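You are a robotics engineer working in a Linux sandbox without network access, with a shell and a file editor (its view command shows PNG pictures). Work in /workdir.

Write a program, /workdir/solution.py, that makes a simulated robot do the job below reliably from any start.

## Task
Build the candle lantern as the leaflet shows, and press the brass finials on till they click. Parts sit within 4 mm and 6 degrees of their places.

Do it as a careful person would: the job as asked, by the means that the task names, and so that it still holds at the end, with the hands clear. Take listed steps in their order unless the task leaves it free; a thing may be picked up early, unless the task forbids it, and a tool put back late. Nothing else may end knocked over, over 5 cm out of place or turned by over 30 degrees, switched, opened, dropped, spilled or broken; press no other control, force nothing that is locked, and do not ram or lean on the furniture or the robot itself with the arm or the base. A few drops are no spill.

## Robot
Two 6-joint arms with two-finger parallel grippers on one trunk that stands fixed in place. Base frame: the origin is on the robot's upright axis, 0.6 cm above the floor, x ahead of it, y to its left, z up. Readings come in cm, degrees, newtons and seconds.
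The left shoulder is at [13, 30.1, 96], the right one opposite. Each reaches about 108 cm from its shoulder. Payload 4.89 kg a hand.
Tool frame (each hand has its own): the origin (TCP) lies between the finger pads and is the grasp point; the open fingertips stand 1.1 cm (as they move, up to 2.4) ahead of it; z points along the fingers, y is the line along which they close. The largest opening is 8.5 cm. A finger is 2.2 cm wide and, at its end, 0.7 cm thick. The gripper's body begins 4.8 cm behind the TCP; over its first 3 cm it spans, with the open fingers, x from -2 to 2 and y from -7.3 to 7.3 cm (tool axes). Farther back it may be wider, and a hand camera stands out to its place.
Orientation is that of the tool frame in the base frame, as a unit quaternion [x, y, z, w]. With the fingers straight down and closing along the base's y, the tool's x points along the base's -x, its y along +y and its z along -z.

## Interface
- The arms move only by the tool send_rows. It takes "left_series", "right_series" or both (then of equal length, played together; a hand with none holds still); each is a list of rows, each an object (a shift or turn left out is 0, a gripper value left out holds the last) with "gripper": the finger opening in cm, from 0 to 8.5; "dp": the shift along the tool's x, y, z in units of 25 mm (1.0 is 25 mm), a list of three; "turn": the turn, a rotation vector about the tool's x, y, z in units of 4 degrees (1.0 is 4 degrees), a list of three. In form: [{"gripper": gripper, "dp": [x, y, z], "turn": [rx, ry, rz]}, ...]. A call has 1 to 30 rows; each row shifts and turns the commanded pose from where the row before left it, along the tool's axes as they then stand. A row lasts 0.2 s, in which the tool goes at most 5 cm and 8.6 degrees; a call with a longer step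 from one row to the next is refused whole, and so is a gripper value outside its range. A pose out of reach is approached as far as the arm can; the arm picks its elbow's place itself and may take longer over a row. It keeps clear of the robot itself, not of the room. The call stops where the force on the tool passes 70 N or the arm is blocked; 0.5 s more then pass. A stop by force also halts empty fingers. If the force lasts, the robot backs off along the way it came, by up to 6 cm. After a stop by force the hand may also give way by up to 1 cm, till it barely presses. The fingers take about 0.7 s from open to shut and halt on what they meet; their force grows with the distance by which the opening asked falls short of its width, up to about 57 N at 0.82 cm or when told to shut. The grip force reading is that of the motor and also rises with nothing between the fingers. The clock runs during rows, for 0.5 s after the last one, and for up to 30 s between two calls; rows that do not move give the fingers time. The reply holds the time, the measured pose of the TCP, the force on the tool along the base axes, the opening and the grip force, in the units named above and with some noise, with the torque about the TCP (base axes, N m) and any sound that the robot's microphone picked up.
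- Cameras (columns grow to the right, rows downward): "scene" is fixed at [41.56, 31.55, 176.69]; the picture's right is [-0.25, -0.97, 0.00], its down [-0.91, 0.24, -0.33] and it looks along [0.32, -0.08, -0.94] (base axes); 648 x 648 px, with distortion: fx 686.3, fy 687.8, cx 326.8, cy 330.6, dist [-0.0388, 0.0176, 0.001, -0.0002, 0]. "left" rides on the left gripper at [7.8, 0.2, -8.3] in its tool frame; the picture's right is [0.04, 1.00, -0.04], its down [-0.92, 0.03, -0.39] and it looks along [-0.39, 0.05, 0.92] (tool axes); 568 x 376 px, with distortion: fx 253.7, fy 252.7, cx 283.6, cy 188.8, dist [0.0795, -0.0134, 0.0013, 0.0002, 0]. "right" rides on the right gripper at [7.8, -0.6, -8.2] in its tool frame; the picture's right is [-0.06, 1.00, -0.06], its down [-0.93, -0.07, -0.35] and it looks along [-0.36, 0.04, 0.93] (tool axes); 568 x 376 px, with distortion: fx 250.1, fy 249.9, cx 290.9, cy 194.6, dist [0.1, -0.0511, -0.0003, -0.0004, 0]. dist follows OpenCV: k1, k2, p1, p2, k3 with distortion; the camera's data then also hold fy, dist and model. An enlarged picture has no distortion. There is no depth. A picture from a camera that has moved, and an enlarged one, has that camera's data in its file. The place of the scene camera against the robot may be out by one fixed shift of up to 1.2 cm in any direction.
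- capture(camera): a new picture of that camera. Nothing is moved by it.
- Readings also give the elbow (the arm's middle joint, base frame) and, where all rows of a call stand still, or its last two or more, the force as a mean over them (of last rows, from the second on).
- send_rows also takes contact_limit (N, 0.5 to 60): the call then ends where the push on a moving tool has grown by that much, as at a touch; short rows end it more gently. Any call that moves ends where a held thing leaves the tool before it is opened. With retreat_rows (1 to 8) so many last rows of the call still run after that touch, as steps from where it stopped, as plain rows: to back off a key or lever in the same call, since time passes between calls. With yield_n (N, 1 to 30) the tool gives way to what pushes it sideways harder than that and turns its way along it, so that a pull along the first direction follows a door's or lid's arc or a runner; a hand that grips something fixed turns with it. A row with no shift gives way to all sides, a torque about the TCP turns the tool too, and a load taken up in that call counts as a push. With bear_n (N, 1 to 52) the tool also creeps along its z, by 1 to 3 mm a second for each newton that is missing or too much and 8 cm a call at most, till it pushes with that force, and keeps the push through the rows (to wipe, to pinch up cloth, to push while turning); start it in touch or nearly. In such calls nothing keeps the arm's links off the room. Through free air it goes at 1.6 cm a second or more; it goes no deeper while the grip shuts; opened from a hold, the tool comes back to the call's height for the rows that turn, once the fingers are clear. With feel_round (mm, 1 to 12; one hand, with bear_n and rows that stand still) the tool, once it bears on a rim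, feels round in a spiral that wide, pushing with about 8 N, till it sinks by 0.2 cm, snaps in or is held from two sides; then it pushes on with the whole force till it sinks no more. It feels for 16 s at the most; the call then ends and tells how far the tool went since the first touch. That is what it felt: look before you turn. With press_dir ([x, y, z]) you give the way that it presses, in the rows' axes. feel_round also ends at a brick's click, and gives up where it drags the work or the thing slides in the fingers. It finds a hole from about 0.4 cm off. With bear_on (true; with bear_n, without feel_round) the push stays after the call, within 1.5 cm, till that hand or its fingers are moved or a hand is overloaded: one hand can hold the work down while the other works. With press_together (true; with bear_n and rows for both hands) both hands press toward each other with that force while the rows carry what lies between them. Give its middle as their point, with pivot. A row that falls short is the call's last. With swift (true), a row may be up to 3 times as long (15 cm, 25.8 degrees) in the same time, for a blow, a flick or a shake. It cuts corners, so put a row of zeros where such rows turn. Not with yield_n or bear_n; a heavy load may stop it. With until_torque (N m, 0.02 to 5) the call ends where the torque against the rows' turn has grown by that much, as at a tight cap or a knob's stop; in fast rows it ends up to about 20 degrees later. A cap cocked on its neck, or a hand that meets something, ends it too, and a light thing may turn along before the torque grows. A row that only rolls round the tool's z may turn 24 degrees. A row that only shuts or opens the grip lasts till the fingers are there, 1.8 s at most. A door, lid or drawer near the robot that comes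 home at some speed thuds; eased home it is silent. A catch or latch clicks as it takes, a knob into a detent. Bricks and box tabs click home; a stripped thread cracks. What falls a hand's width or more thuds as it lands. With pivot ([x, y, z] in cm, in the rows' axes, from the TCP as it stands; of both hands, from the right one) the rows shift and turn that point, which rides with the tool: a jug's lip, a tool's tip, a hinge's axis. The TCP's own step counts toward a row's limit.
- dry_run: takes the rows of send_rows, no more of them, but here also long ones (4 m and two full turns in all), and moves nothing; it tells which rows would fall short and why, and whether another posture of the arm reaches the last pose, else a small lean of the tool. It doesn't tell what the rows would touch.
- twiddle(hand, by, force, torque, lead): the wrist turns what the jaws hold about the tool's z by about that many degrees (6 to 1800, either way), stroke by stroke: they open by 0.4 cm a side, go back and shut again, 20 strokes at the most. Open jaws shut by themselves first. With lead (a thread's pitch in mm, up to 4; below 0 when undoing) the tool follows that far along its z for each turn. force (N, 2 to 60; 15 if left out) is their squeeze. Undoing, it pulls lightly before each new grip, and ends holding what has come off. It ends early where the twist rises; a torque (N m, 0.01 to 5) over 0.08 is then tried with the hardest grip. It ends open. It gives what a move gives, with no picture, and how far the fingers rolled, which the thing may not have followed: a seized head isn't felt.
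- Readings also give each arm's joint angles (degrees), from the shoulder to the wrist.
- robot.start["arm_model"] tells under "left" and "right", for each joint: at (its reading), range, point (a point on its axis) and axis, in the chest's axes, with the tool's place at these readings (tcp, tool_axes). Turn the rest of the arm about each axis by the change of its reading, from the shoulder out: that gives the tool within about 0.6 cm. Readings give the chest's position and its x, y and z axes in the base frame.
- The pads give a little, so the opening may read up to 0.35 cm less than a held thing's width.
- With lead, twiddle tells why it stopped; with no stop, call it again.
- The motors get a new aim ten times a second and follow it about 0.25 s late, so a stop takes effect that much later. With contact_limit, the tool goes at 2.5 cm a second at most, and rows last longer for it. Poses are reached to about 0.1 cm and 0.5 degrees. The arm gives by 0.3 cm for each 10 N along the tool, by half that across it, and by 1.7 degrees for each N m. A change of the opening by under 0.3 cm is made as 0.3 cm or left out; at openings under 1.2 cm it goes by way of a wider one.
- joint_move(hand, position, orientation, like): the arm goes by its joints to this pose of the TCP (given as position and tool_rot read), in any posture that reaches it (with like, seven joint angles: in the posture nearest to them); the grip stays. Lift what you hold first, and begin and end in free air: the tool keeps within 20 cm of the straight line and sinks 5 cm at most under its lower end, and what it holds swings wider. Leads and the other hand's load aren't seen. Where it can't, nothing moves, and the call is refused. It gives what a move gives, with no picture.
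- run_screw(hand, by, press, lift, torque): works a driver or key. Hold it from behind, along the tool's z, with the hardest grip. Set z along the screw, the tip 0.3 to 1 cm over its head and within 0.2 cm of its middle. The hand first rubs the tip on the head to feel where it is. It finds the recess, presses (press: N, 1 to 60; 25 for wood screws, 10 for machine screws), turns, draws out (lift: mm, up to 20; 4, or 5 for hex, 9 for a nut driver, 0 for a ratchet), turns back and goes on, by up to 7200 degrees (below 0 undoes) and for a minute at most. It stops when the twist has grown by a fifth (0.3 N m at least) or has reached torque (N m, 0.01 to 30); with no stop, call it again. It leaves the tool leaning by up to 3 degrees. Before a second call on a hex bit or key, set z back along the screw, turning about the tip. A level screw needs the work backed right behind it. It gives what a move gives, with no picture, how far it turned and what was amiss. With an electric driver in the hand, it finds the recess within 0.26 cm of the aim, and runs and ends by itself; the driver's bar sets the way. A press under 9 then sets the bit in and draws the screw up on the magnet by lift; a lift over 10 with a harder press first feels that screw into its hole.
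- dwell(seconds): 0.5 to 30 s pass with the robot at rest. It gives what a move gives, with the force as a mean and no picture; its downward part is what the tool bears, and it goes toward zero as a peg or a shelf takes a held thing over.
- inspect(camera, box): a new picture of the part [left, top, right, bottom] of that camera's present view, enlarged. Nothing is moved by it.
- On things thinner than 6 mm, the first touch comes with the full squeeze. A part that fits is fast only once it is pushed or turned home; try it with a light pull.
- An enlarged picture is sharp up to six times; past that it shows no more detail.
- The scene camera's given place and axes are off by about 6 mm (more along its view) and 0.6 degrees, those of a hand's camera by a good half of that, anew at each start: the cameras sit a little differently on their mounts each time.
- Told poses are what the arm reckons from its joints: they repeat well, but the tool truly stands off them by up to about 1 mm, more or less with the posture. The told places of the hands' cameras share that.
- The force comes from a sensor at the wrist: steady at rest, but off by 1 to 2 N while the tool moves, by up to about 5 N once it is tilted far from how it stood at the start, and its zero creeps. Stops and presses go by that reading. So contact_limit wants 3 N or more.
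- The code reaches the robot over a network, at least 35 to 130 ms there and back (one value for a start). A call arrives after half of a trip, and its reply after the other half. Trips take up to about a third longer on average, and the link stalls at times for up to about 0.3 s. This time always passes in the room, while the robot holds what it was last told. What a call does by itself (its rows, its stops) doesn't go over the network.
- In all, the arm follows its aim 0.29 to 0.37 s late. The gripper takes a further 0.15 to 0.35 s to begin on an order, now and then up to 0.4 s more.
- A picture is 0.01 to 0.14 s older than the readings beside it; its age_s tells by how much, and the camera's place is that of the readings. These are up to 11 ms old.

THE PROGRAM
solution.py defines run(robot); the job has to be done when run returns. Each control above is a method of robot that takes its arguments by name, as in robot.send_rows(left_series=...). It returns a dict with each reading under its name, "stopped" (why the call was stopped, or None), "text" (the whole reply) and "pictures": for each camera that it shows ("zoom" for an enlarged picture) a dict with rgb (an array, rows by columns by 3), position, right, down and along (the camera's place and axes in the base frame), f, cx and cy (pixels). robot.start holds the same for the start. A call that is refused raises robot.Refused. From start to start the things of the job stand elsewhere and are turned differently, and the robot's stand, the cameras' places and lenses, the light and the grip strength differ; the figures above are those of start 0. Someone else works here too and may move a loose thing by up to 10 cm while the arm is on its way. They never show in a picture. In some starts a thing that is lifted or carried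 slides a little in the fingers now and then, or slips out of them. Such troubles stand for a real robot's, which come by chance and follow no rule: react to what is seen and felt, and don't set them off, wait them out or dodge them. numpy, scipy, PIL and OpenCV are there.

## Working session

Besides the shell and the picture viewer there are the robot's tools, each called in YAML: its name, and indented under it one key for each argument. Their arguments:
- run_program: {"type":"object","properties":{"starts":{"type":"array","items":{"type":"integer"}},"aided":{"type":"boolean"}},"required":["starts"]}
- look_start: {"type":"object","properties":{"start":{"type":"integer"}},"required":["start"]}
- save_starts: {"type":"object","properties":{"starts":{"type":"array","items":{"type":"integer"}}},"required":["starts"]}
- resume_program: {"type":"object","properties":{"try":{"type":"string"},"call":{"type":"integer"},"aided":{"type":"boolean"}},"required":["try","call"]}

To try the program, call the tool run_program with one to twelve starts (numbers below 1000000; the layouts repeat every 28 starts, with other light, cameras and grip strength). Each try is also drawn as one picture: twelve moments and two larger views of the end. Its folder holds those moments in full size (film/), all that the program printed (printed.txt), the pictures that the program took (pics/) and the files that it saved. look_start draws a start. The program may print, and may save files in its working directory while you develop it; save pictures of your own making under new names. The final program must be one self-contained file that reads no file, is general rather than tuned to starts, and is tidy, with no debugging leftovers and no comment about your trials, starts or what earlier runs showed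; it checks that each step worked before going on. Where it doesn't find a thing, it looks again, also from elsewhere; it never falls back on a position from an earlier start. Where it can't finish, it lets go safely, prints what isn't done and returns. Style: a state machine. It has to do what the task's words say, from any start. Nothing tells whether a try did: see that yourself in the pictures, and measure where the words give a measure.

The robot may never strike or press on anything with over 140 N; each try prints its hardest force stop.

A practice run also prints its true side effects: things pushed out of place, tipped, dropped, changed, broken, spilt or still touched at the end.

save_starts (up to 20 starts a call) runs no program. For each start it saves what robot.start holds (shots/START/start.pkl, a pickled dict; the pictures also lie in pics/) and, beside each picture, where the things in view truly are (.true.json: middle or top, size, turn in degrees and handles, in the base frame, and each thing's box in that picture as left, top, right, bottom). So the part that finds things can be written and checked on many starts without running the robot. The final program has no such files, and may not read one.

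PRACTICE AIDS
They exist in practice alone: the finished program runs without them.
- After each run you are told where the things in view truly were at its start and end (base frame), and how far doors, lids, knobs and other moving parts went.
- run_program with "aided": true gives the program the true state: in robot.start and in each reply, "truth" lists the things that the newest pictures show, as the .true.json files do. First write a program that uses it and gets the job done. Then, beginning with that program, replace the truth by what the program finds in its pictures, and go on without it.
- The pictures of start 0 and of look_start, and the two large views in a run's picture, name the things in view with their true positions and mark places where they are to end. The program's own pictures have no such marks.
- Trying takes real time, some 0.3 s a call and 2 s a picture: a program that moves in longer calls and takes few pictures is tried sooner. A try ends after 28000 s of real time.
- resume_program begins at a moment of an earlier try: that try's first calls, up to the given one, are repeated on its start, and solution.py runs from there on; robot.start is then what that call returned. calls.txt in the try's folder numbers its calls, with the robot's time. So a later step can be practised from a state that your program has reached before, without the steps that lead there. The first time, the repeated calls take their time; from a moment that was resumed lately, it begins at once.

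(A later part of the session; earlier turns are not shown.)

```bash
cd /workdir && wc -l src/*.py && cat src/00_head.py src/10_shapes.py
```

```text
  108 src/00_head.py
  243 src/10_shapes.py
  139 src/20_arm.py
  252 src/30_fit.py
  211 src/40_cell.py
  153 src/50_setup.py
  321 src/60_survey.py
 1427 total
"""Builds the candle lantern of the leaflet: posts, candle, two tiers of slats, top, finials.

Lengths are in cm, angles in degrees, poses are 4 x 4 matrices in the robot's base frame.
"""
import collections
import functools
import itertools
import math

import cv2
import numpy as np
from scipy import ndimage
from scipy.spatial import ConvexHull
from scipy.spatial.transform import Rotation

HANDS = ("left", "right")
SLATS = ("teal", "red")
MAT_THICKNESS = 1.1
EX, EY, EZ = np.eye(3)


# ---------------------------------------------------------------- poses

def unit(v):
    v = np.asarray(v, float)
    return v / np.maximum(np.linalg.norm(v, axis=-1, keepdims=True), 1e-12)


def rot(axis, degrees):
    return cv2.Rodrigues(unit(axis) * math.radians(degrees))[0]


def rotvec(R):
    """The rotation vector of R, in degrees."""
    return Rotation.from_matrix(R).as_rotvec(degrees=True)


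def from_rotvec(v):
    return cv2.Rodrigues(np.radians(np.asarray(v, float)))[0]


def pose(p=(0, 0, 0), R=None):
    T = np.eye(4)
    T[:3, 3] = p
    if R is not None:
        T[:3, :3] = R
    return T


def inv(T):
    return pose(-T[:3, :3].T @ T[:3, 3], T[:3, :3].T)


def apply(T, points):
    return np.asarray(points) @ T[:3, :3].T + T[:3, 3]


def shifted(T, by):
    return pose(T[:3, 3] + by, T[:3, :3])


def angle_between(a, b):
    return math.degrees(math.acos(np.clip(unit(a) @ unit(b), -1, 1)))


def turn_onto(a, b):
    """The smallest rotation that takes direction a to direction b."""
    axis = np.cross(a, b)
    if np.linalg.norm(axis) < 1e-9:
        axis = np.cross(a, [0.36, 0.48, 0.8])
    return rot(axis, angle_between(a, b))


def heading(v):
    return math.degrees(math.atan2(v[1], v[0]))


def wrap(degrees, period=360):
    return (degrees + period / 2) % period - period / 2


def gap(A, B):
    """Distance and angle between two poses."""
    cos = (np.trace(A[:3, :3].T @ B[:3, :3]) - 1) / 2
    return float(np.linalg.norm(A[:3, 3] - B[:3, 3])), math.degrees(math.acos(np.clip(cos, -1, 1)))


def line(A, B, step=4.0, turn=8.0):
    """Evenly spaced poses from A (left out) to B."""
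    dist, angle = gap(A, B)
    n = max(1, math.ceil(dist / step), math.ceil(angle / turn))
    v = rotvec(A[:3, :3].T @ B[:3, :3])
    return [pose(A[:3, 3] + (B[:3, 3] - A[:3, 3]) * t, A[:3, :3] @ from_rotvec(v * t))
            for t in np.arange(1, n + 1) / n]


def tool_down(yaw=0.0, lean=0.0, toward=0.0):
    """Tool axes with the fingers down, rolled by yaw, then leant so that they point toward a heading."""
    return rot(rot(EZ, toward) @ -EY, lean) @ rot(EZ, yaw) @ np.diag([-1.0, 1.0, -1.0])


class Setback(Exception):
    """A step did not work out; the state machine decides what comes next."""


class Dropped(Setback):
    """The held part has left the fingers."""


# ---------------------------------------------------------------- shapes

class Solid:
    """A union of convex pieces, with what is needed to see it and to keep clear of it.

    pieces are (corner points, colour); marks are (closed outline, normal) of holes in a face.
    """

    def __init__(self, pieces, marks=(), spacing=0.3):
        hulls = [ConvexHull(points) for points, _ in pieces]
        self.corners = [h.points[h.vertices] for h in hulls]
        self.colours = [colour for _, colour in pieces]
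        self.planes = [h.equations[np.unique(h.equations.round(3) + 0.0, axis=0, return_index=True)[1]]
                       for h in hulls]
        self.centres = np.array([(c.min(0) + c.max(0)) / 2 for c in self.corners])
        self.radii = np.array([np.linalg.norm(c - m, axis=1).max() for c, m in zip(self.corners, self.centres)])
        self.vertices = np.vstack(self.corners)
        self.centre = (self.vertices.min(0) + self.vertices.max(0)) / 2
        self.radius = float(np.linalg.norm(self.vertices - self.centre, axis=1).max())
        edges = [self.exposed(self.edge_samples(h, spacing), k) for k, h in enumerate(hulls)]
        for outline, normal in marks:
            edges += [self.along(a, b, normal, normal, spacing / 2, True)
                      for a, b in zip(outline, np.roll(outline, 1, axis=0))]
        self.edges = np.vstack(edges)
        skin = [self.exposed(self.skin_samples(h, spacing), k) for k, h in enumerate(hulls)]
        self.skin_colour = np.repeat(self.colours, [len(s) for s in skin])
        self.skin = np.vstack(skin)

    @staticmethod
    def along(a, b, n1, n2, spacing, sharp):
        """Rows of point, direction, both face normals and sharpness along the edge from a to b."""
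        n = max(1, round(np.linalg.norm(b - a) / spacing))
        points = a + np.outer((np.arange(n) + 0.5) / n, b - a)
        return np.hstack([points, np.tile(np.r_[unit(b - a), n1, n2, sharp], (n, 1))])

    def edge_samples(self, hull, spacing):
        rows = []
        for i, neighbours in enumerate(hull.neighbors):
            for corner, j in enumerate(neighbours):
                n1, n2 = hull.equations[i, :3], hull.equations[j, :3]
                if i < j and n1 @ n2 < 0.9995:
                    a, b = hull.points[np.delete(hull.simplices[i], corner)]
                    rows.append(self.along(a, b, n1, n2, spacing, n1 @ n2 < 0.7))
        return np.vstack(rows)

    @staticmethod
    def skin_samples(hull, spacing):
        """Rows of point and normal, spread evenly over the surface."""
        a, b, c = hull.points[hull.simplices].transpose(1, 0, 2)
        area = np.cumsum(np.linalg.norm(np.cross(b - a, c - a), axis=1) / 2)
        k = np.arange(math.ceil(area[-1] / spacing ** 2))
        face = np.searchsorted(area, (k + 0.5) / len(k) * area[-1])
        uv = (0.5 + np.outer(k, [0.7548777, 0.5698403])) % 1
        uv = np.where(uv.sum(1, keepdims=True) > 1, 1 - uv, uv)
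        return np.hstack([a[face] + uv[:, :1] * (b - a)[face] + uv[:, 1:] * (c - a)[face], hull.equations[face, :3]])

    def exposed(self, rows, own):
        keep = np.ones(len(rows), bool)
        for k, planes in enumerate(self.planes):
            if k != own:
                keep &= (rows[:, :3] @ planes[:, :3].T + planes[:, 3]).max(1) > 0.005
        return rows[keep]

    def distance(self, points, within):
        """A lower bound on each point's distance, good up to its given range."""
        result = np.full(len(points), np.inf)
        near = np.linalg.norm(points[:, None] - self.centres, axis=2) - self.radii < np.reshape(within, (-1, 1))
        for k in np.flatnonzero(near.any(0)):
            rows, planes = near[:, k], self.planes[k]
            result[rows] = np.minimum(result[rows], (points[rows] @ planes[:, :3].T + planes[:, 3]).max(1))
        return result

    def hides(self, points, eye, grow):
        """Which points the solid, grown by so much, hides from the eye."""
        rays = unit(eye - points)
        to = self.centres - points[:, None]
        near = (to ** 2).sum(2) - np.einsum("nkd,nd->nk", to, rays) ** 2 < (self.radii + 0.5) ** 2
        hidden = np.zeros(len(points), bool)
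        for k in np.flatnonzero(near.any(0)):
            rows = near[:, k]
            enter, leave = self.crossing(k, points[rows], rays[rows], grow)
            hidden[rows] |= (enter < leave) & (leave < np.linalg.norm(eye - points[rows], axis=1))
        return hidden

    def crossing(self, piece, starts, rays, grow=0.0):
        """How far along each ray it enters and leaves a piece."""
        planes = self.planes[piece]
        height = starts @ planes[:, :3].T + planes[:, 3] - grow
        slope = rays @ planes[:, :3].T
        slope[abs(slope) < 1e-9] = 1e-9
        at = -height / slope
        return np.where(slope < 0, at, 0).max(-1), np.where(slope > 0, at, np.inf).min(-1)


def block(x, y, z):
    return np.array(list(itertools.product(x, y, z)), float)


def square(half, z, x=0.0, y=0.0):
    return np.array([[x + a * half, y + b * half, z] for a, b in QUADRANTS])


def circle(radius, z, sides=24, x=0.0, y=0.0):
    a = np.arange(sides) * 2 * np.pi / sides
    radius *= 2 / (1 + math.cos(math.pi / sides))
    return np.column_stack([x + radius * np.cos(a), y + radius * np.sin(a), np.full(sides, z)])


def turned(profile, sides=24):
    return np.vstack([circle(r, z, sides) for r, z in profile])


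def rod(a, b, radius, sides=10):
    a, b = np.asarray(a, float), np.asarray(b, float)
    return apply(pose(a, turn_onto(EZ, b - a)), turned([(radius, 0), (radius, np.linalg.norm(b - a))], sides))


QUADRANTS = ((1, 1), (1, -1), (-1, -1), (-1, 1))


class Kit:
    """The lantern's parts. Their proportions are fixed; their common scale is measured at the start.

    Origins: the base's is on its upper face, a post's on its shoulder, a slat's in its middle
    (x along it, y through it), and the others' under their feet. The top's handle runs along x.
    """

    SIZES = dict(pitch=5.055, base_half=6.985, base_height=2.3, socket=0.79, ring_out=2.825, ring_in=2.475,
                 ring_height=0.8, post_half=1.172, post_height=8.93, core=0.7, groove=0.33, flare=0.19,
                 tenon=0.75, tenon_length=1.7, peg=0.385, peg_length=1.87, rack_height=2.1,
                 rack_long=5.05, rack_wide=4.66, slat_half=4.305,
                 slat_rise=2.19, slat_thick=0.285, waist=1.42, notch_in=2.34, notch_out=2.92, candle_radius=2.41,
                 candle_height=7.55, top_half=6.7, top_thick=0.92, window=3.51, hole=0.44, handle_height=6.32,
                 handle_radius=0.71, handle_half=2.53, stem=0.867, stem_height=0.93, head=1.0,
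                 finial_height=2.465, bore=0.416)

    def __init__(self, scale=1.0):
        self.scale = scale
        for name, size in self.SIZES.items():
            setattr(self, name, size * scale)
        self.solids = dict(base=self.base(), post=self.post(), candle=self.candle(), teal=self.slat("teal"),
                           red=self.slat("red"), top=self.top(), finial=self.finial(), rack=self.rack())

    def rack(self):
        return Solid([(block((-self.rack_long, self.rack_long), (-self.rack_wide, self.rack_wide),
                             (0, self.rack_height)), "pine")], spacing=0.4)

    def base(self):
        plate = np.vstack([square(self.base_half, 0), square(self.base_half, -self.base_height)])
        ring = turned([(self.ring_out, -0.1), (self.ring_out, self.ring_height)], 40)
        marks = [(square(self.socket, 0, a * self.pitch, b * self.pitch), EZ) for a, b in QUADRANTS]
        return Solid([(plate, "wood"), (ring, "")], marks + [(circle(self.ring_in, self.ring_height, 40), EZ)], 0.4)

    def post(self):
        half, top, tip, bevel = self.post_half, self.post_height, self.post_height + self.peg_length, self.flare
        rib = np.vstack([block((self.groove, half), (self.groove, half), (0, top - 2 * bevel)),
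                         block((self.groove + bevel, half), (self.groove + bevel, half), (top,))])
        tenon = np.vstack([square(self.tenon, 0), square(self.tenon, 1.6 * bevel - self.tenon_length),
                           square(self.tenon - bevel, -self.tenon_length)])
        peg = turned([(self.peg, top - 0.1), (self.peg, tip - 1.3 * bevel), (self.peg - bevel, tip)], 16)
        return Solid([(rib * (a, b, 1), "grey") for a, b in QUADRANTS]
                     + [(np.vstack([square(self.core, 0), square(self.core, top)]), "grey"), (tenon, ""), (peg, "")])

    def slat(self, colour):
        half, rise, bevel, faces = self.slat_half, self.slat_rise, self.flare, (-self.slat_thick, self.slat_thick)
        ear = np.vstack([block((x,), faces, (-z, z)) for x, z in (
            (self.notch_in, self.waist), (self.notch_out, rise), (half - bevel, rise), (half, rise - bevel))])
        waist = block((-self.notch_out, self.notch_out), faces, (-self.waist, self.waist))
        return Solid([(ear, colour), (ear * (-1, 1, 1), colour), (waist, colour)], spacing=0.2)

    def candle(self):
        r, h = self.candle_radius, self.candle_height
        return Solid([(turned([(r - 0.2, 0), (r, 0.25), (r, h - 0.15), (r - 0.15, h)], 48), "wax")])

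    def top(self):
        out, inner, z = self.top_half, self.window, (0, self.top_thick)
        rise, r, half, bend = self.handle_height, self.handle_radius, self.handle_half, 2.3 * self.scale
        arch = [(self.pitch, 0, 0.5)] + [(self.pitch - bend + bend * math.cos(a), 0, rise - bend + bend * math.sin(a))
                                         for a in np.linspace(0, math.pi / 2, 5)]
        side = [(block((-out, out), (inner, out), z), "wood"), (block((inner, out), (-inner - 1, inner + 1), z), "wood")]
        side += [(rod(a, b, 0.28 * self.scale), "") for a, b in zip(arch, arch[1:])]
        grip = turned([(r - 0.15, -half), (r, 0.3 - half), (r, half - 0.3), (r - 0.15, half)], 16)[:, ::-1] + rise * EZ
        marks = [(circle(self.hole, self.top_thick, 16, a * self.pitch, b * self.pitch), EZ) for a, b in QUADRANTS]
        return Solid(side + [(points * (-1, -1, 1), colour) for points, colour in side] + [(grip, "wood")], marks, 0.4)

    def finial(self):
        r, h = self.head, self.finial_height
        stem = turned([(self.stem, 0), (self.stem, self.stem_height)], 20)
        head = turned([(self.stem, self.stem_height), (r, 0.54 * h), (r, 0.73 * h), (0.76 * r, 0.91 * h),
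                       (0.4 * r, 0.985 * h), (0.1 * r, h)], 20)
        return Solid([(stem, "brass"), (head, "brass")], [(circle(self.bore, 0, 12), -EZ)], 0.15)


PAD_LENGTH, PAD_HALF, PAD_THICK = 3.75, 1.1, 0.7
PALM = 4.8


def fingertip(width):
    """How far the fingertips stand ahead of the TCP at this opening."""
    return 2.4 - 5.7 + math.sqrt(5.7 ** 2 - (width / 2 - 0.57) ** 2)


@functools.cache
def pads(width):
    """The finger pads, as the hand's own camera sees them."""
    tip, y = fingertip(width), (width / 2, width / 2 + PAD_THICK)
    pad = np.vstack([block((-PAD_HALF, PAD_HALF), y, (tip - PAD_LENGTH,))]
                    + [block(np.array([-1, 1]) * (PAD_HALF - 0.5 + 0.5 * math.cos(a)), y, (tip - 0.5 + 0.5 * math.sin(a),))
                       for a in np.linspace(0, math.pi / 2, 4)])
    return Solid([(pad, ""), (pad * (1, -1, 1), "")], spacing=0.15)


@functools.cache
def fingers(width):
    """Pads, fingers, linkage and palm at this opening, in the tool frame."""
    tip, y = fingertip(width), width / 2
    root, joint = tip - PAD_LENGTH, 5.7 + min(width, 4) * 0.2
    side = [pads(width).corners[0],
            block((-0.75, 0.75), (y + 0.5, y + 1.35), (root - 0.5, tip - 0.65)),
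            np.vstack([block((-1.95, 1.95), (y + 0.1, y + 1.35), (root - 0.2, root - 1.3)),
                       block((-1.95, 1.95), (0.6, 2.0), (-8.4,))]),
            np.vstack([block((-1.35, 1.35), (y + 1.2,), (root - 0.3,)),
                       block((-1.35, 1.35), (y + 3.1,), (root - 1.05,)),
                       block((-1.35, 1.35), (joint - 2, joint + 0.7), (tip - 8.8 - 0.15 * width, tip - 9.7 - 0.15 * width))])]
    palm = np.vstack([block((-1.6, 1.6), (-2.1, 2.1), (-PALM,)), block((-2, 2), (-4.2, 4.2), (-7.8,)),
                      block((-3.4, 3.4), (-4.2, 4.2), (-10.5,))])
    return Solid([(p * (1, s, 1), "") for p in side for s in (1, -1)] + [(palm, "")], spacing=0.6)


class Thing:
    """A solid at a pose; fuzz is how far it may stand out beyond that, rest how it lies on the desk."""

    def __init__(self, solid, T, kind="", fuzz=0.0, rest=None):
        self.solid, self.T, self.kind, self.fuzz, self.rest = solid, T, kind, fuzz, rest

    @property
    def middle(self):
        return apply(self.T, self.solid.centre)

    def at(self, T):
        return Thing(self.solid, T, self.kind, self.fuzz, self.rest)
```

```bash
cd /workdir && cat src/20_arm.py src/40_cell.py
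```

```text
# ---------------------------------------------------------------- arms

class Kinematics:
    """Closed-form kinematics of one arm, elbow up, with the link lengths of its arm_model."""

    def __init__(self, model, chest):
        points = np.array(model["point"]) + chest
        self.origin = points[0]
        self.side = 1.0 if model["axis"][0][2] < 0 else -1.0
        across, fifth = np.array(model["axis"][1]), np.array(model["axis"][5])
        points[6] = points[5] + fifth * ((points[6] - points[5]) @ fifth)
        flat = points - np.outer(points @ across, across)
        self.offset = float((points[6] - points[0]) @ across)
        self.upper, self.fore, self.wrist = (float(np.linalg.norm(flat[b] - flat[a]))
                                             for a, b in ((1, 3), (3, 4), (4, 6)))
        self.tool = float(np.linalg.norm(np.array(model["tcp"]) + chest - points[6]))
        self.limits = np.delete(np.array(model["range"], float), 2, axis=0)

    def joints(self, T, margin=4.0, bend=14.0):
        """The six joint angles for tool pose T, or None if T is out of easy reach."""
        x, z = T[:3, 0], T[:3, 2]
        w = T[:3, 3] - self.tool * z - self.origin
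        radius = math.hypot(w[0], w[1])
        if radius < abs(self.offset) + 8:
            return None
        phi = math.atan2(w[1], w[0]) - math.asin(self.offset / radius)
        c, s = math.cos(phi), math.sin(phi)
        zu, zv = z[0] * c + z[1] * s, z[1] * c - z[0] * s
        if abs(zv) > 0.96:
            return None
        pitch = math.atan2(zu, -z[2])
        au, az = math.cos(pitch), math.sin(pitch)
        pu, pz = w[0] * c + w[1] * s - self.wrist * au, w[2] - self.wrist * az
        cos = (pu * pu + pz * pz - self.upper ** 2 - self.fore ** 2) / (2 * self.upper * self.fore)
        if not -1 < cos < math.cos(math.radians(bend)):
            return None
        elbow = math.acos(cos)
        lift = math.atan2(pu, pz) - math.atan2(self.fore * math.sin(elbow), self.upper + self.fore * cos)
        xu, xv = x[0] * c + x[1] * s, x[1] * c - x[0] * s
        sin = az * zv * xu + (au * z[2] - az * zu) * xv - au * zv * x[2]
        roll = math.atan2(sin, -(au * xu + az * x[2]))
        q = np.degrees([-self.side * phi, lift, elbow, lift + elbow + pitch,
                        math.pi / 2 + self.side * math.asin(zv), self.side * roll])
        inside = (q > self.limits[:, 0] + margin) & (q < self.limits[:, 1] - margin)
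        return q if inside.all() else None

    def frames(self, q):
        """The tool pose, and the points from the shoulder to the wrist's middle, at joint angles q."""
        phi, lift, fore = np.radians([-self.side * q[0], q[1], q[1] + q[2]])
        pitch, swing = math.radians(q[3]) - fore, math.radians(self.side * (q[4] - 90))
        u, v = np.array([math.cos(phi), math.sin(phi), 0]), np.array([-math.sin(phi), math.cos(phi), 0])
        elbow = self.origin + self.upper * (math.sin(lift) * u + math.cos(lift) * EZ)
        knuckle = elbow + self.fore * (math.sin(fore) * u + math.cos(fore) * EZ)
        a = math.cos(pitch) * u + math.sin(pitch) * EZ
        aside = self.offset * v
        middle = knuckle + aside + self.wrist * a
        z = math.cos(swing) * (math.sin(pitch) * u - math.cos(pitch) * EZ) + math.sin(swing) * v
        x = rot(-z, self.side * q[5]) @ -a
        T = pose(middle + self.tool * z, np.column_stack([x, np.cross(z, x), z]))
        return T, np.array([self.origin + aside, elbow + aside, elbow, knuckle, knuckle + aside, middle])


class Arm:
    """One arm: turns tool poses into rows and checks that they were reached."""

    def __init__(self, robot, name):
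        self.robot, self.name = robot, name
        self.kin = Kinematics(robot.start["arm_model"][name], np.array(robot.start["chest position"]))
        self.note(robot.start)
        self.aim = self.at.copy()
        self.opening = min(self.width, 8.5)

    def note(self, reply):
        self.reply = reply
        self.at = pose(reply[self.name + "_position"],
                       Rotation.from_quat(reply[self.name + "_tool_rot"]).as_matrix())
        self.width = reply[self.name + "_width"]
        self.joints = np.delete(reply[self.name + "_joint angles"], 2)
        self.force = np.array(reply.get(self.name + "_mean force", reply[self.name + "_force"]))
        self.moment = np.array(reply[self.name + "_moment"])

    def send(self, rows, **options):
        try:
            self.note(self.robot.send_rows(**{self.name + "_series": rows}, **options))
        except self.robot.Refused as refusal:
            raise Setback(f"a move of the {self.name} arm was refused: {refusal}") from refusal
        return self.reply["stopped"]

    def follow(self, path, opening=None, rest=0, **options):
        """Runs through the poses of path. Returns why it stopped early, or None."""
        rows, here = [], self.aim
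        for T in path:
            step = inv(here) @ T
            rows.append({"dp": (step[:3, 3] / 2.5).tolist(), "turn": (rotvec(step[:3, :3]) / 4).tolist()})
            here = T
        rows += [{"dp": [0, 0, 0]} for _ in range(rest)]
        if opening is not None:
            self.opening = rows[0]["gripper"] = float(np.clip(opening, 0, 8.5))
        for first in range(0, len(rows), 30):
            stopped = self.send(rows[first:first + 30], **options)
            if stopped:
                self.aim = self.at.copy()
                if "left the tool" in stopped:
                    raise Dropped("the part left the fingers")
                return stopped
            self.aim = path[min(first + 30, len(path)) - 1].copy()
            dist, angle = gap(self.aim, self.at)
            if not options and (dist > 2.0 or angle > 6):
                self.aim = self.at.copy()
                raise Setback(f"the {self.name} arm fell short by {dist:.1f} cm and {angle:.0f} degrees")
        return None

    def swing(self, A, B, pull=0.0):
        """Poses from A to B that turn the tool as the joints allow, bowed toward the shoulder by pull."""
        qa, qb = self.kin.joints(A, -2, 1), self.kin.joints(B, -2, 1)
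        if qa is None or qb is None or (abs(qa - qb)[3:].max() < 25 and not pull):
            return line(A, B, 4.6)
        path = [A]
        for t in np.linspace(0, 1, 81)[1:]:
            p = A[:3, 3] + (B[:3, 3] - A[:3, 3]) * t
            p += pull * math.sin(math.pi * t) * unit((self.kin.origin - p) * (1, 1, 0))
            path.append(pose(p, self.kin.frames(qa + (qb - qa) * t)[0][:3, :3]))
        return thinned(path)

    def grip(self, opening):
        self.follow([self.aim], opening)
        return self.width


def thinned(path, step=4.6, turn=8.2):
    """The fewest poses of a dense path (its first left out) that keep each row within its limits."""
    kept = [path[0]]
    for T, following in zip(path[1:], path[2:] + [None]):
        dist, angle = gap(kept[-1], following) if following is not None else (np.inf, np.inf)
        if dist > step or angle > turn:
            kept += line(kept[-1], T, step, turn)
    return kept[1:]


# ---------------------------------------------------------------- the workplace: looking and moving in it

@functools.cache
def link(length, radius, overhang):
    return Solid([(rod(-overhang * EZ, (length + overhang) * EZ, radius), "")], spacing=5)


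@functools.cache
def probes(solid):
    """Points about 0.6 cm apart that stand for a solid in tests of clearance."""
    points = np.vstack([solid.edges[solid.edges[:, 12] > 0, :3], solid.skin[:, :3]])
    corners = solid.vertices[np.unique(np.rint(solid.vertices / 0.2), axis=0, return_index=True)[1]]
    return np.vstack([corners, points[np.unique(np.rint(points / 0.8), axis=0, return_index=True)[1]]])


def clearance(points, radii, things, within=1.5):
    """The least distance between some balls and some things, up to within."""
    least = within
    for thing in things:
        near = np.linalg.norm(points - thing.middle, axis=1) - radii < thing.solid.radius + least
        if near.any():
            size = np.broadcast_to(radii, len(points))[near]
            distances = thing.solid.distance(apply(inv(thing.T), points[near]), size + max(least, 0))
            least = min(least, (distances - size).min())
    return float(least)


class Cell:
    """The robot, its cameras and what is known of the things around it."""

    LINK_RADII = (6.5, 6.5, 5.0, 5.5, 5.5)

    def __init__(self, robot):
        self.robot = robot
        self.arms = {name: Arm(robot, name) for name in HANDS}
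        self.lenses = robot.start["pictures"]
        self.mounts = {name: inv(arm.at) @ camera_pose(self.lenses[name]) for name, arm in self.arms.items()}
        self.corrections = {name: np.eye(4) for name in self.lenses}
        self.mat_tints = {}
        self.kit = Kit()
        self.mat = None        # frame on the mat, under the base as first found; x points to the leaflet
        self.relief = None     # heights of holders and clutter on the desk
        self.fixtures = []     # desk, leaflet and post rack
        self.built = []        # the base and the parts that are in it
        self.loose = []        # the parts still to go in

    @property
    def base(self):
        return self.built[0]

    @property
    def table(self):
        return self.mat[2, 3]

    def things(self, but=None):
        return [t for t in self.fixtures + self.built + self.loose if t is not but]

    def other(self, arm):
        return self.arms["left" if arm.name == "right" else "right"]

    # -- the robot's own body

    def body(self, arm):
        """The arm and its hand as they stand."""
        things = [Thing(fingers(round(min(arm.width, 8.5), 1)), arm.at, fuzz=0.08),
                  Thing(link(14, 4.6, 0), arm.at @ pose(-24.5 * EZ)),
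                  Thing(link(3, 2.6, 0), arm.at @ self.mounts[arm.name] @ pose(-4 * EZ))]
        joints = arm.kin.frames(arm.joints)[1]
        for a, b, radius in zip(joints, joints[1:], self.LINK_RADII):
            things.append(Thing(link(round(np.linalg.norm(b - a)), radius, 6), pose(a, turn_onto(EZ, b - a))))
        return things

    def balls(self, arm, T, q):
        """Balls that cover the arm and the hand camera, from the gripper's body back."""
        points = [apply(T, [-13.5 * EZ, -17 * EZ, -20.5 * EZ, -26 * EZ, (5, 0, -11.3),
                            apply(self.mounts[arm.name], -1.5 * EZ)])]
        radii = [4.4, 4.6, 5.0, 5.5, 1.5, 2.7]
        joints = arm.kin.frames(q)[1]
        for a, b, radius in zip(joints, joints[1:], self.LINK_RADII):
            points.append(np.linspace(a, b, math.ceil(np.linalg.norm(b - a) / 5) + 1))
            radii += [radius] * len(points[-1])
        return np.vstack(points), np.array(radii)

    def room(self, arm, T, width, things, load=None, within=1.5):
        """How far the arm, its fingers and its load (a thing in the tool frame) stay clear at tool pose T."""
        q = arm.kin.joints(T, 1.5, 7)
        if q is None:
            return -np.inf
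        points = apply(T, probes(fingers(round(width, 1))))
        if load is not None:
            points = np.vstack([points, apply(T @ load.T, probes(load.solid))])
        centres, radii = self.balls(arm, T, q)
        least = clearance(centres, radii + 0.5, things, clearance(points, 0.0, things, within))
        if self.relief is not None:
            least = min(least, self.relief.clearance(np.vstack([points, centres - np.outer(radii, EZ)])))
        return least

    def obstacles(self, arm, but=None):
        """All that the arm has to keep clear of; the other arm counts as somewhat thicker than it is."""
        other = self.other(arm)
        joints = np.vstack([other.kin.frames(other.joints)[1], other.at[:3, 3]])
        return self.things(but) + [Thing(link(round(np.linalg.norm(b - a)), radius + 3, 8), pose(a, turn_onto(EZ, b - a)))
                                   for a, b, radius in zip(joints, joints[1:], self.LINK_RADII + (8.0,))]

    # -- moving

    def route(self, arm, A, B, width, things, load=None):
        """Legs of a free way from A to B: up, across and down. None if there is none."""
        def free(path, least):
            return all(self.room(arm, T, width, things, load) >= least for T in path)

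        def fine(start, path):
            return [T for a, b in zip([start] + path, path) for T in line(a, b, 2.3, 9)]

        tight = [min(self.room(arm, T, width, things, load) - 0.15, 0.0) for T in (A, B)]
        low, high = sorted((A[2, 3], B[2, 3]))
        for pull, height in itertools.product((0, 10, 22), [low] + [high + rise for rise in (0, 3, 6, 9, 12, 16, 20)]):
            ends = [shifted(T, max(height - T[2, 3], 0) * EZ) for T in (A, B)]
            if not free(ends, 1.0):
                continue
            across = arm.swing(*ends, pull)
            if not free(across[len(across) // 2::3], 1.0) or not free(fine(ends[0], across), 1.0):
                continue
            if free(line(A, ends[0], 1.0), tight[0]) and free(line(B, ends[1], 1.0), tight[1]):
                legs = [line(A, ends[0], 3.0), across, line(ends[1], B, 3.0)]
                return [leg for leg, start in zip(legs, [A] + ends) if max(gap(start, leg[-1])) > 0.01] or [[B]]
        return None

    def travel(self, arm, T, opening=None, load=None):
        """Takes the hand to pose T through free air."""
        width = max(arm.width, opening or 0)
        legs = self.route(arm, arm.aim, T, min(width, 8.5), self.obstacles(arm), load)
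        if legs is None:
            raise Setback(f"the {arm.name} hand has no free way")
        stopped = arm.follow([T for leg in legs for T in leg + leg[-1:]], opening)
        arm.aim = arm.at.copy()
        if stopped:
            raise Setback(stopped)

    def vantage(self, arm, target, distance, direction=EZ, near=None):
        """A free tool pose whose camera sees the target from that far, as nearly as it can from that direction."""
        mount, options = self.mounts[arm.name], []
        outward = heading(target - arm.kin.origin)
        near = arm.joints if near is None else near
        for lean, side, roll in itertools.product((0, 12, 24, 36, 48), (0, -40, 40, -80, 80), range(-120, 121, 30)):
            R = tool_down(outward + roll, lean, outward + side)
            T = pose(target - R @ apply(mount, distance * EZ), R)
            q = arm.kin.joints(T, bend=24)
            if q is not None and (lean or not side):
                options.append((angle_between(-R @ mount[:3, 2], direction) + 0.06 * abs(q - near)[3:].sum(), T))
        things = self.obstacles(arm)
        for _, T in sorted(options, key=lambda option: option[0]):
            if self.room(arm, T, 8.5, things, within=2.5) >= 2.5:
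                return T
        return None

    def watch_pose(self, arm):
        """Where an idle hand waits: before the desk's edge and to its own side, with the lantern in view."""
        mount, target = self.mounts[arm.name], self.mat[:3, 3] + 8 * EZ
        ahead = heading(self.mat[:3, 0])
        for distance, aside in itertools.product((54, 60, 68), (42, 34, 50, 26)):
            toward = ahead - arm.kin.side * aside
            R = tool_down(toward, 62 - angle_between(mount[:3, 2], EZ), toward)
            T = pose(target - R @ apply(mount, distance * EZ), R)
            if arm.kin.joints(T) is not None:
                return T
        raise Setback(f"the {arm.name} hand has no place to wait")

    def park(self, arm):
        T = self.watch_pose(arm)
        if gap(arm.at, T)[0] > 3:
            self.travel(arm, T)
        if arm.opening < 8.5:
            arm.grip(8.5)

    def take_up(self, arm):
        """Makes this the working arm."""
        self.park(self.other(arm))
        return arm

    # -- looking

    def look(self, camera, points=None, margin=1.0):
        """An enlarged picture that holds the points with a margin, or all that the camera sees."""
        lens = self.lenses[camera]
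        full = np.array(lens["rgb"].shape[1::-1], float)
        low, high = np.zeros(2), full
        if points is not None:
            T = self.arms[camera].at @ self.mounts[camera] if camera in self.arms else camera_pose(lens)
            p = apply(inv(T @ self.corrections[camera]), points)
            depth = np.maximum(p[:, 2:], 1.0)
            xy = np.vstack([(p[:, :2] - margin) / depth, (p[:, :2] + margin) / depth]).clip(-1.2, 1.2)
            pixels = (xy * lens["f"] + (lens["cx"], lens["cy"])).clip(0, full)
            size = full * np.clip((np.ptp(pixels, axis=0) / full).max(), 1 / 6, 1)
            low = ((pixels.min(0) + pixels.max(0) - size) / 2).clip(0, full - size)
            high = low + size
        reply = self.robot.inspect(camera=camera, box=np.rint([*low, *high]).astype(int).tolist())
        view = View(reply["pictures"]["zoom"], camera, self.corrections[camera], self.mat_tints.get(camera))
        for arm in self.arms.values():
            view.screens += self.body(arm)[:1 if arm.name == camera else None]
        return view

    def patch(self, x, y, height=8.0):
        """The corners of a space above the mat."""
        return apply(self.mat, block(x, y, (0, height)))


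def outline(things):
    return np.vstack([apply(t.T, t.solid.vertices) for t in things])
```

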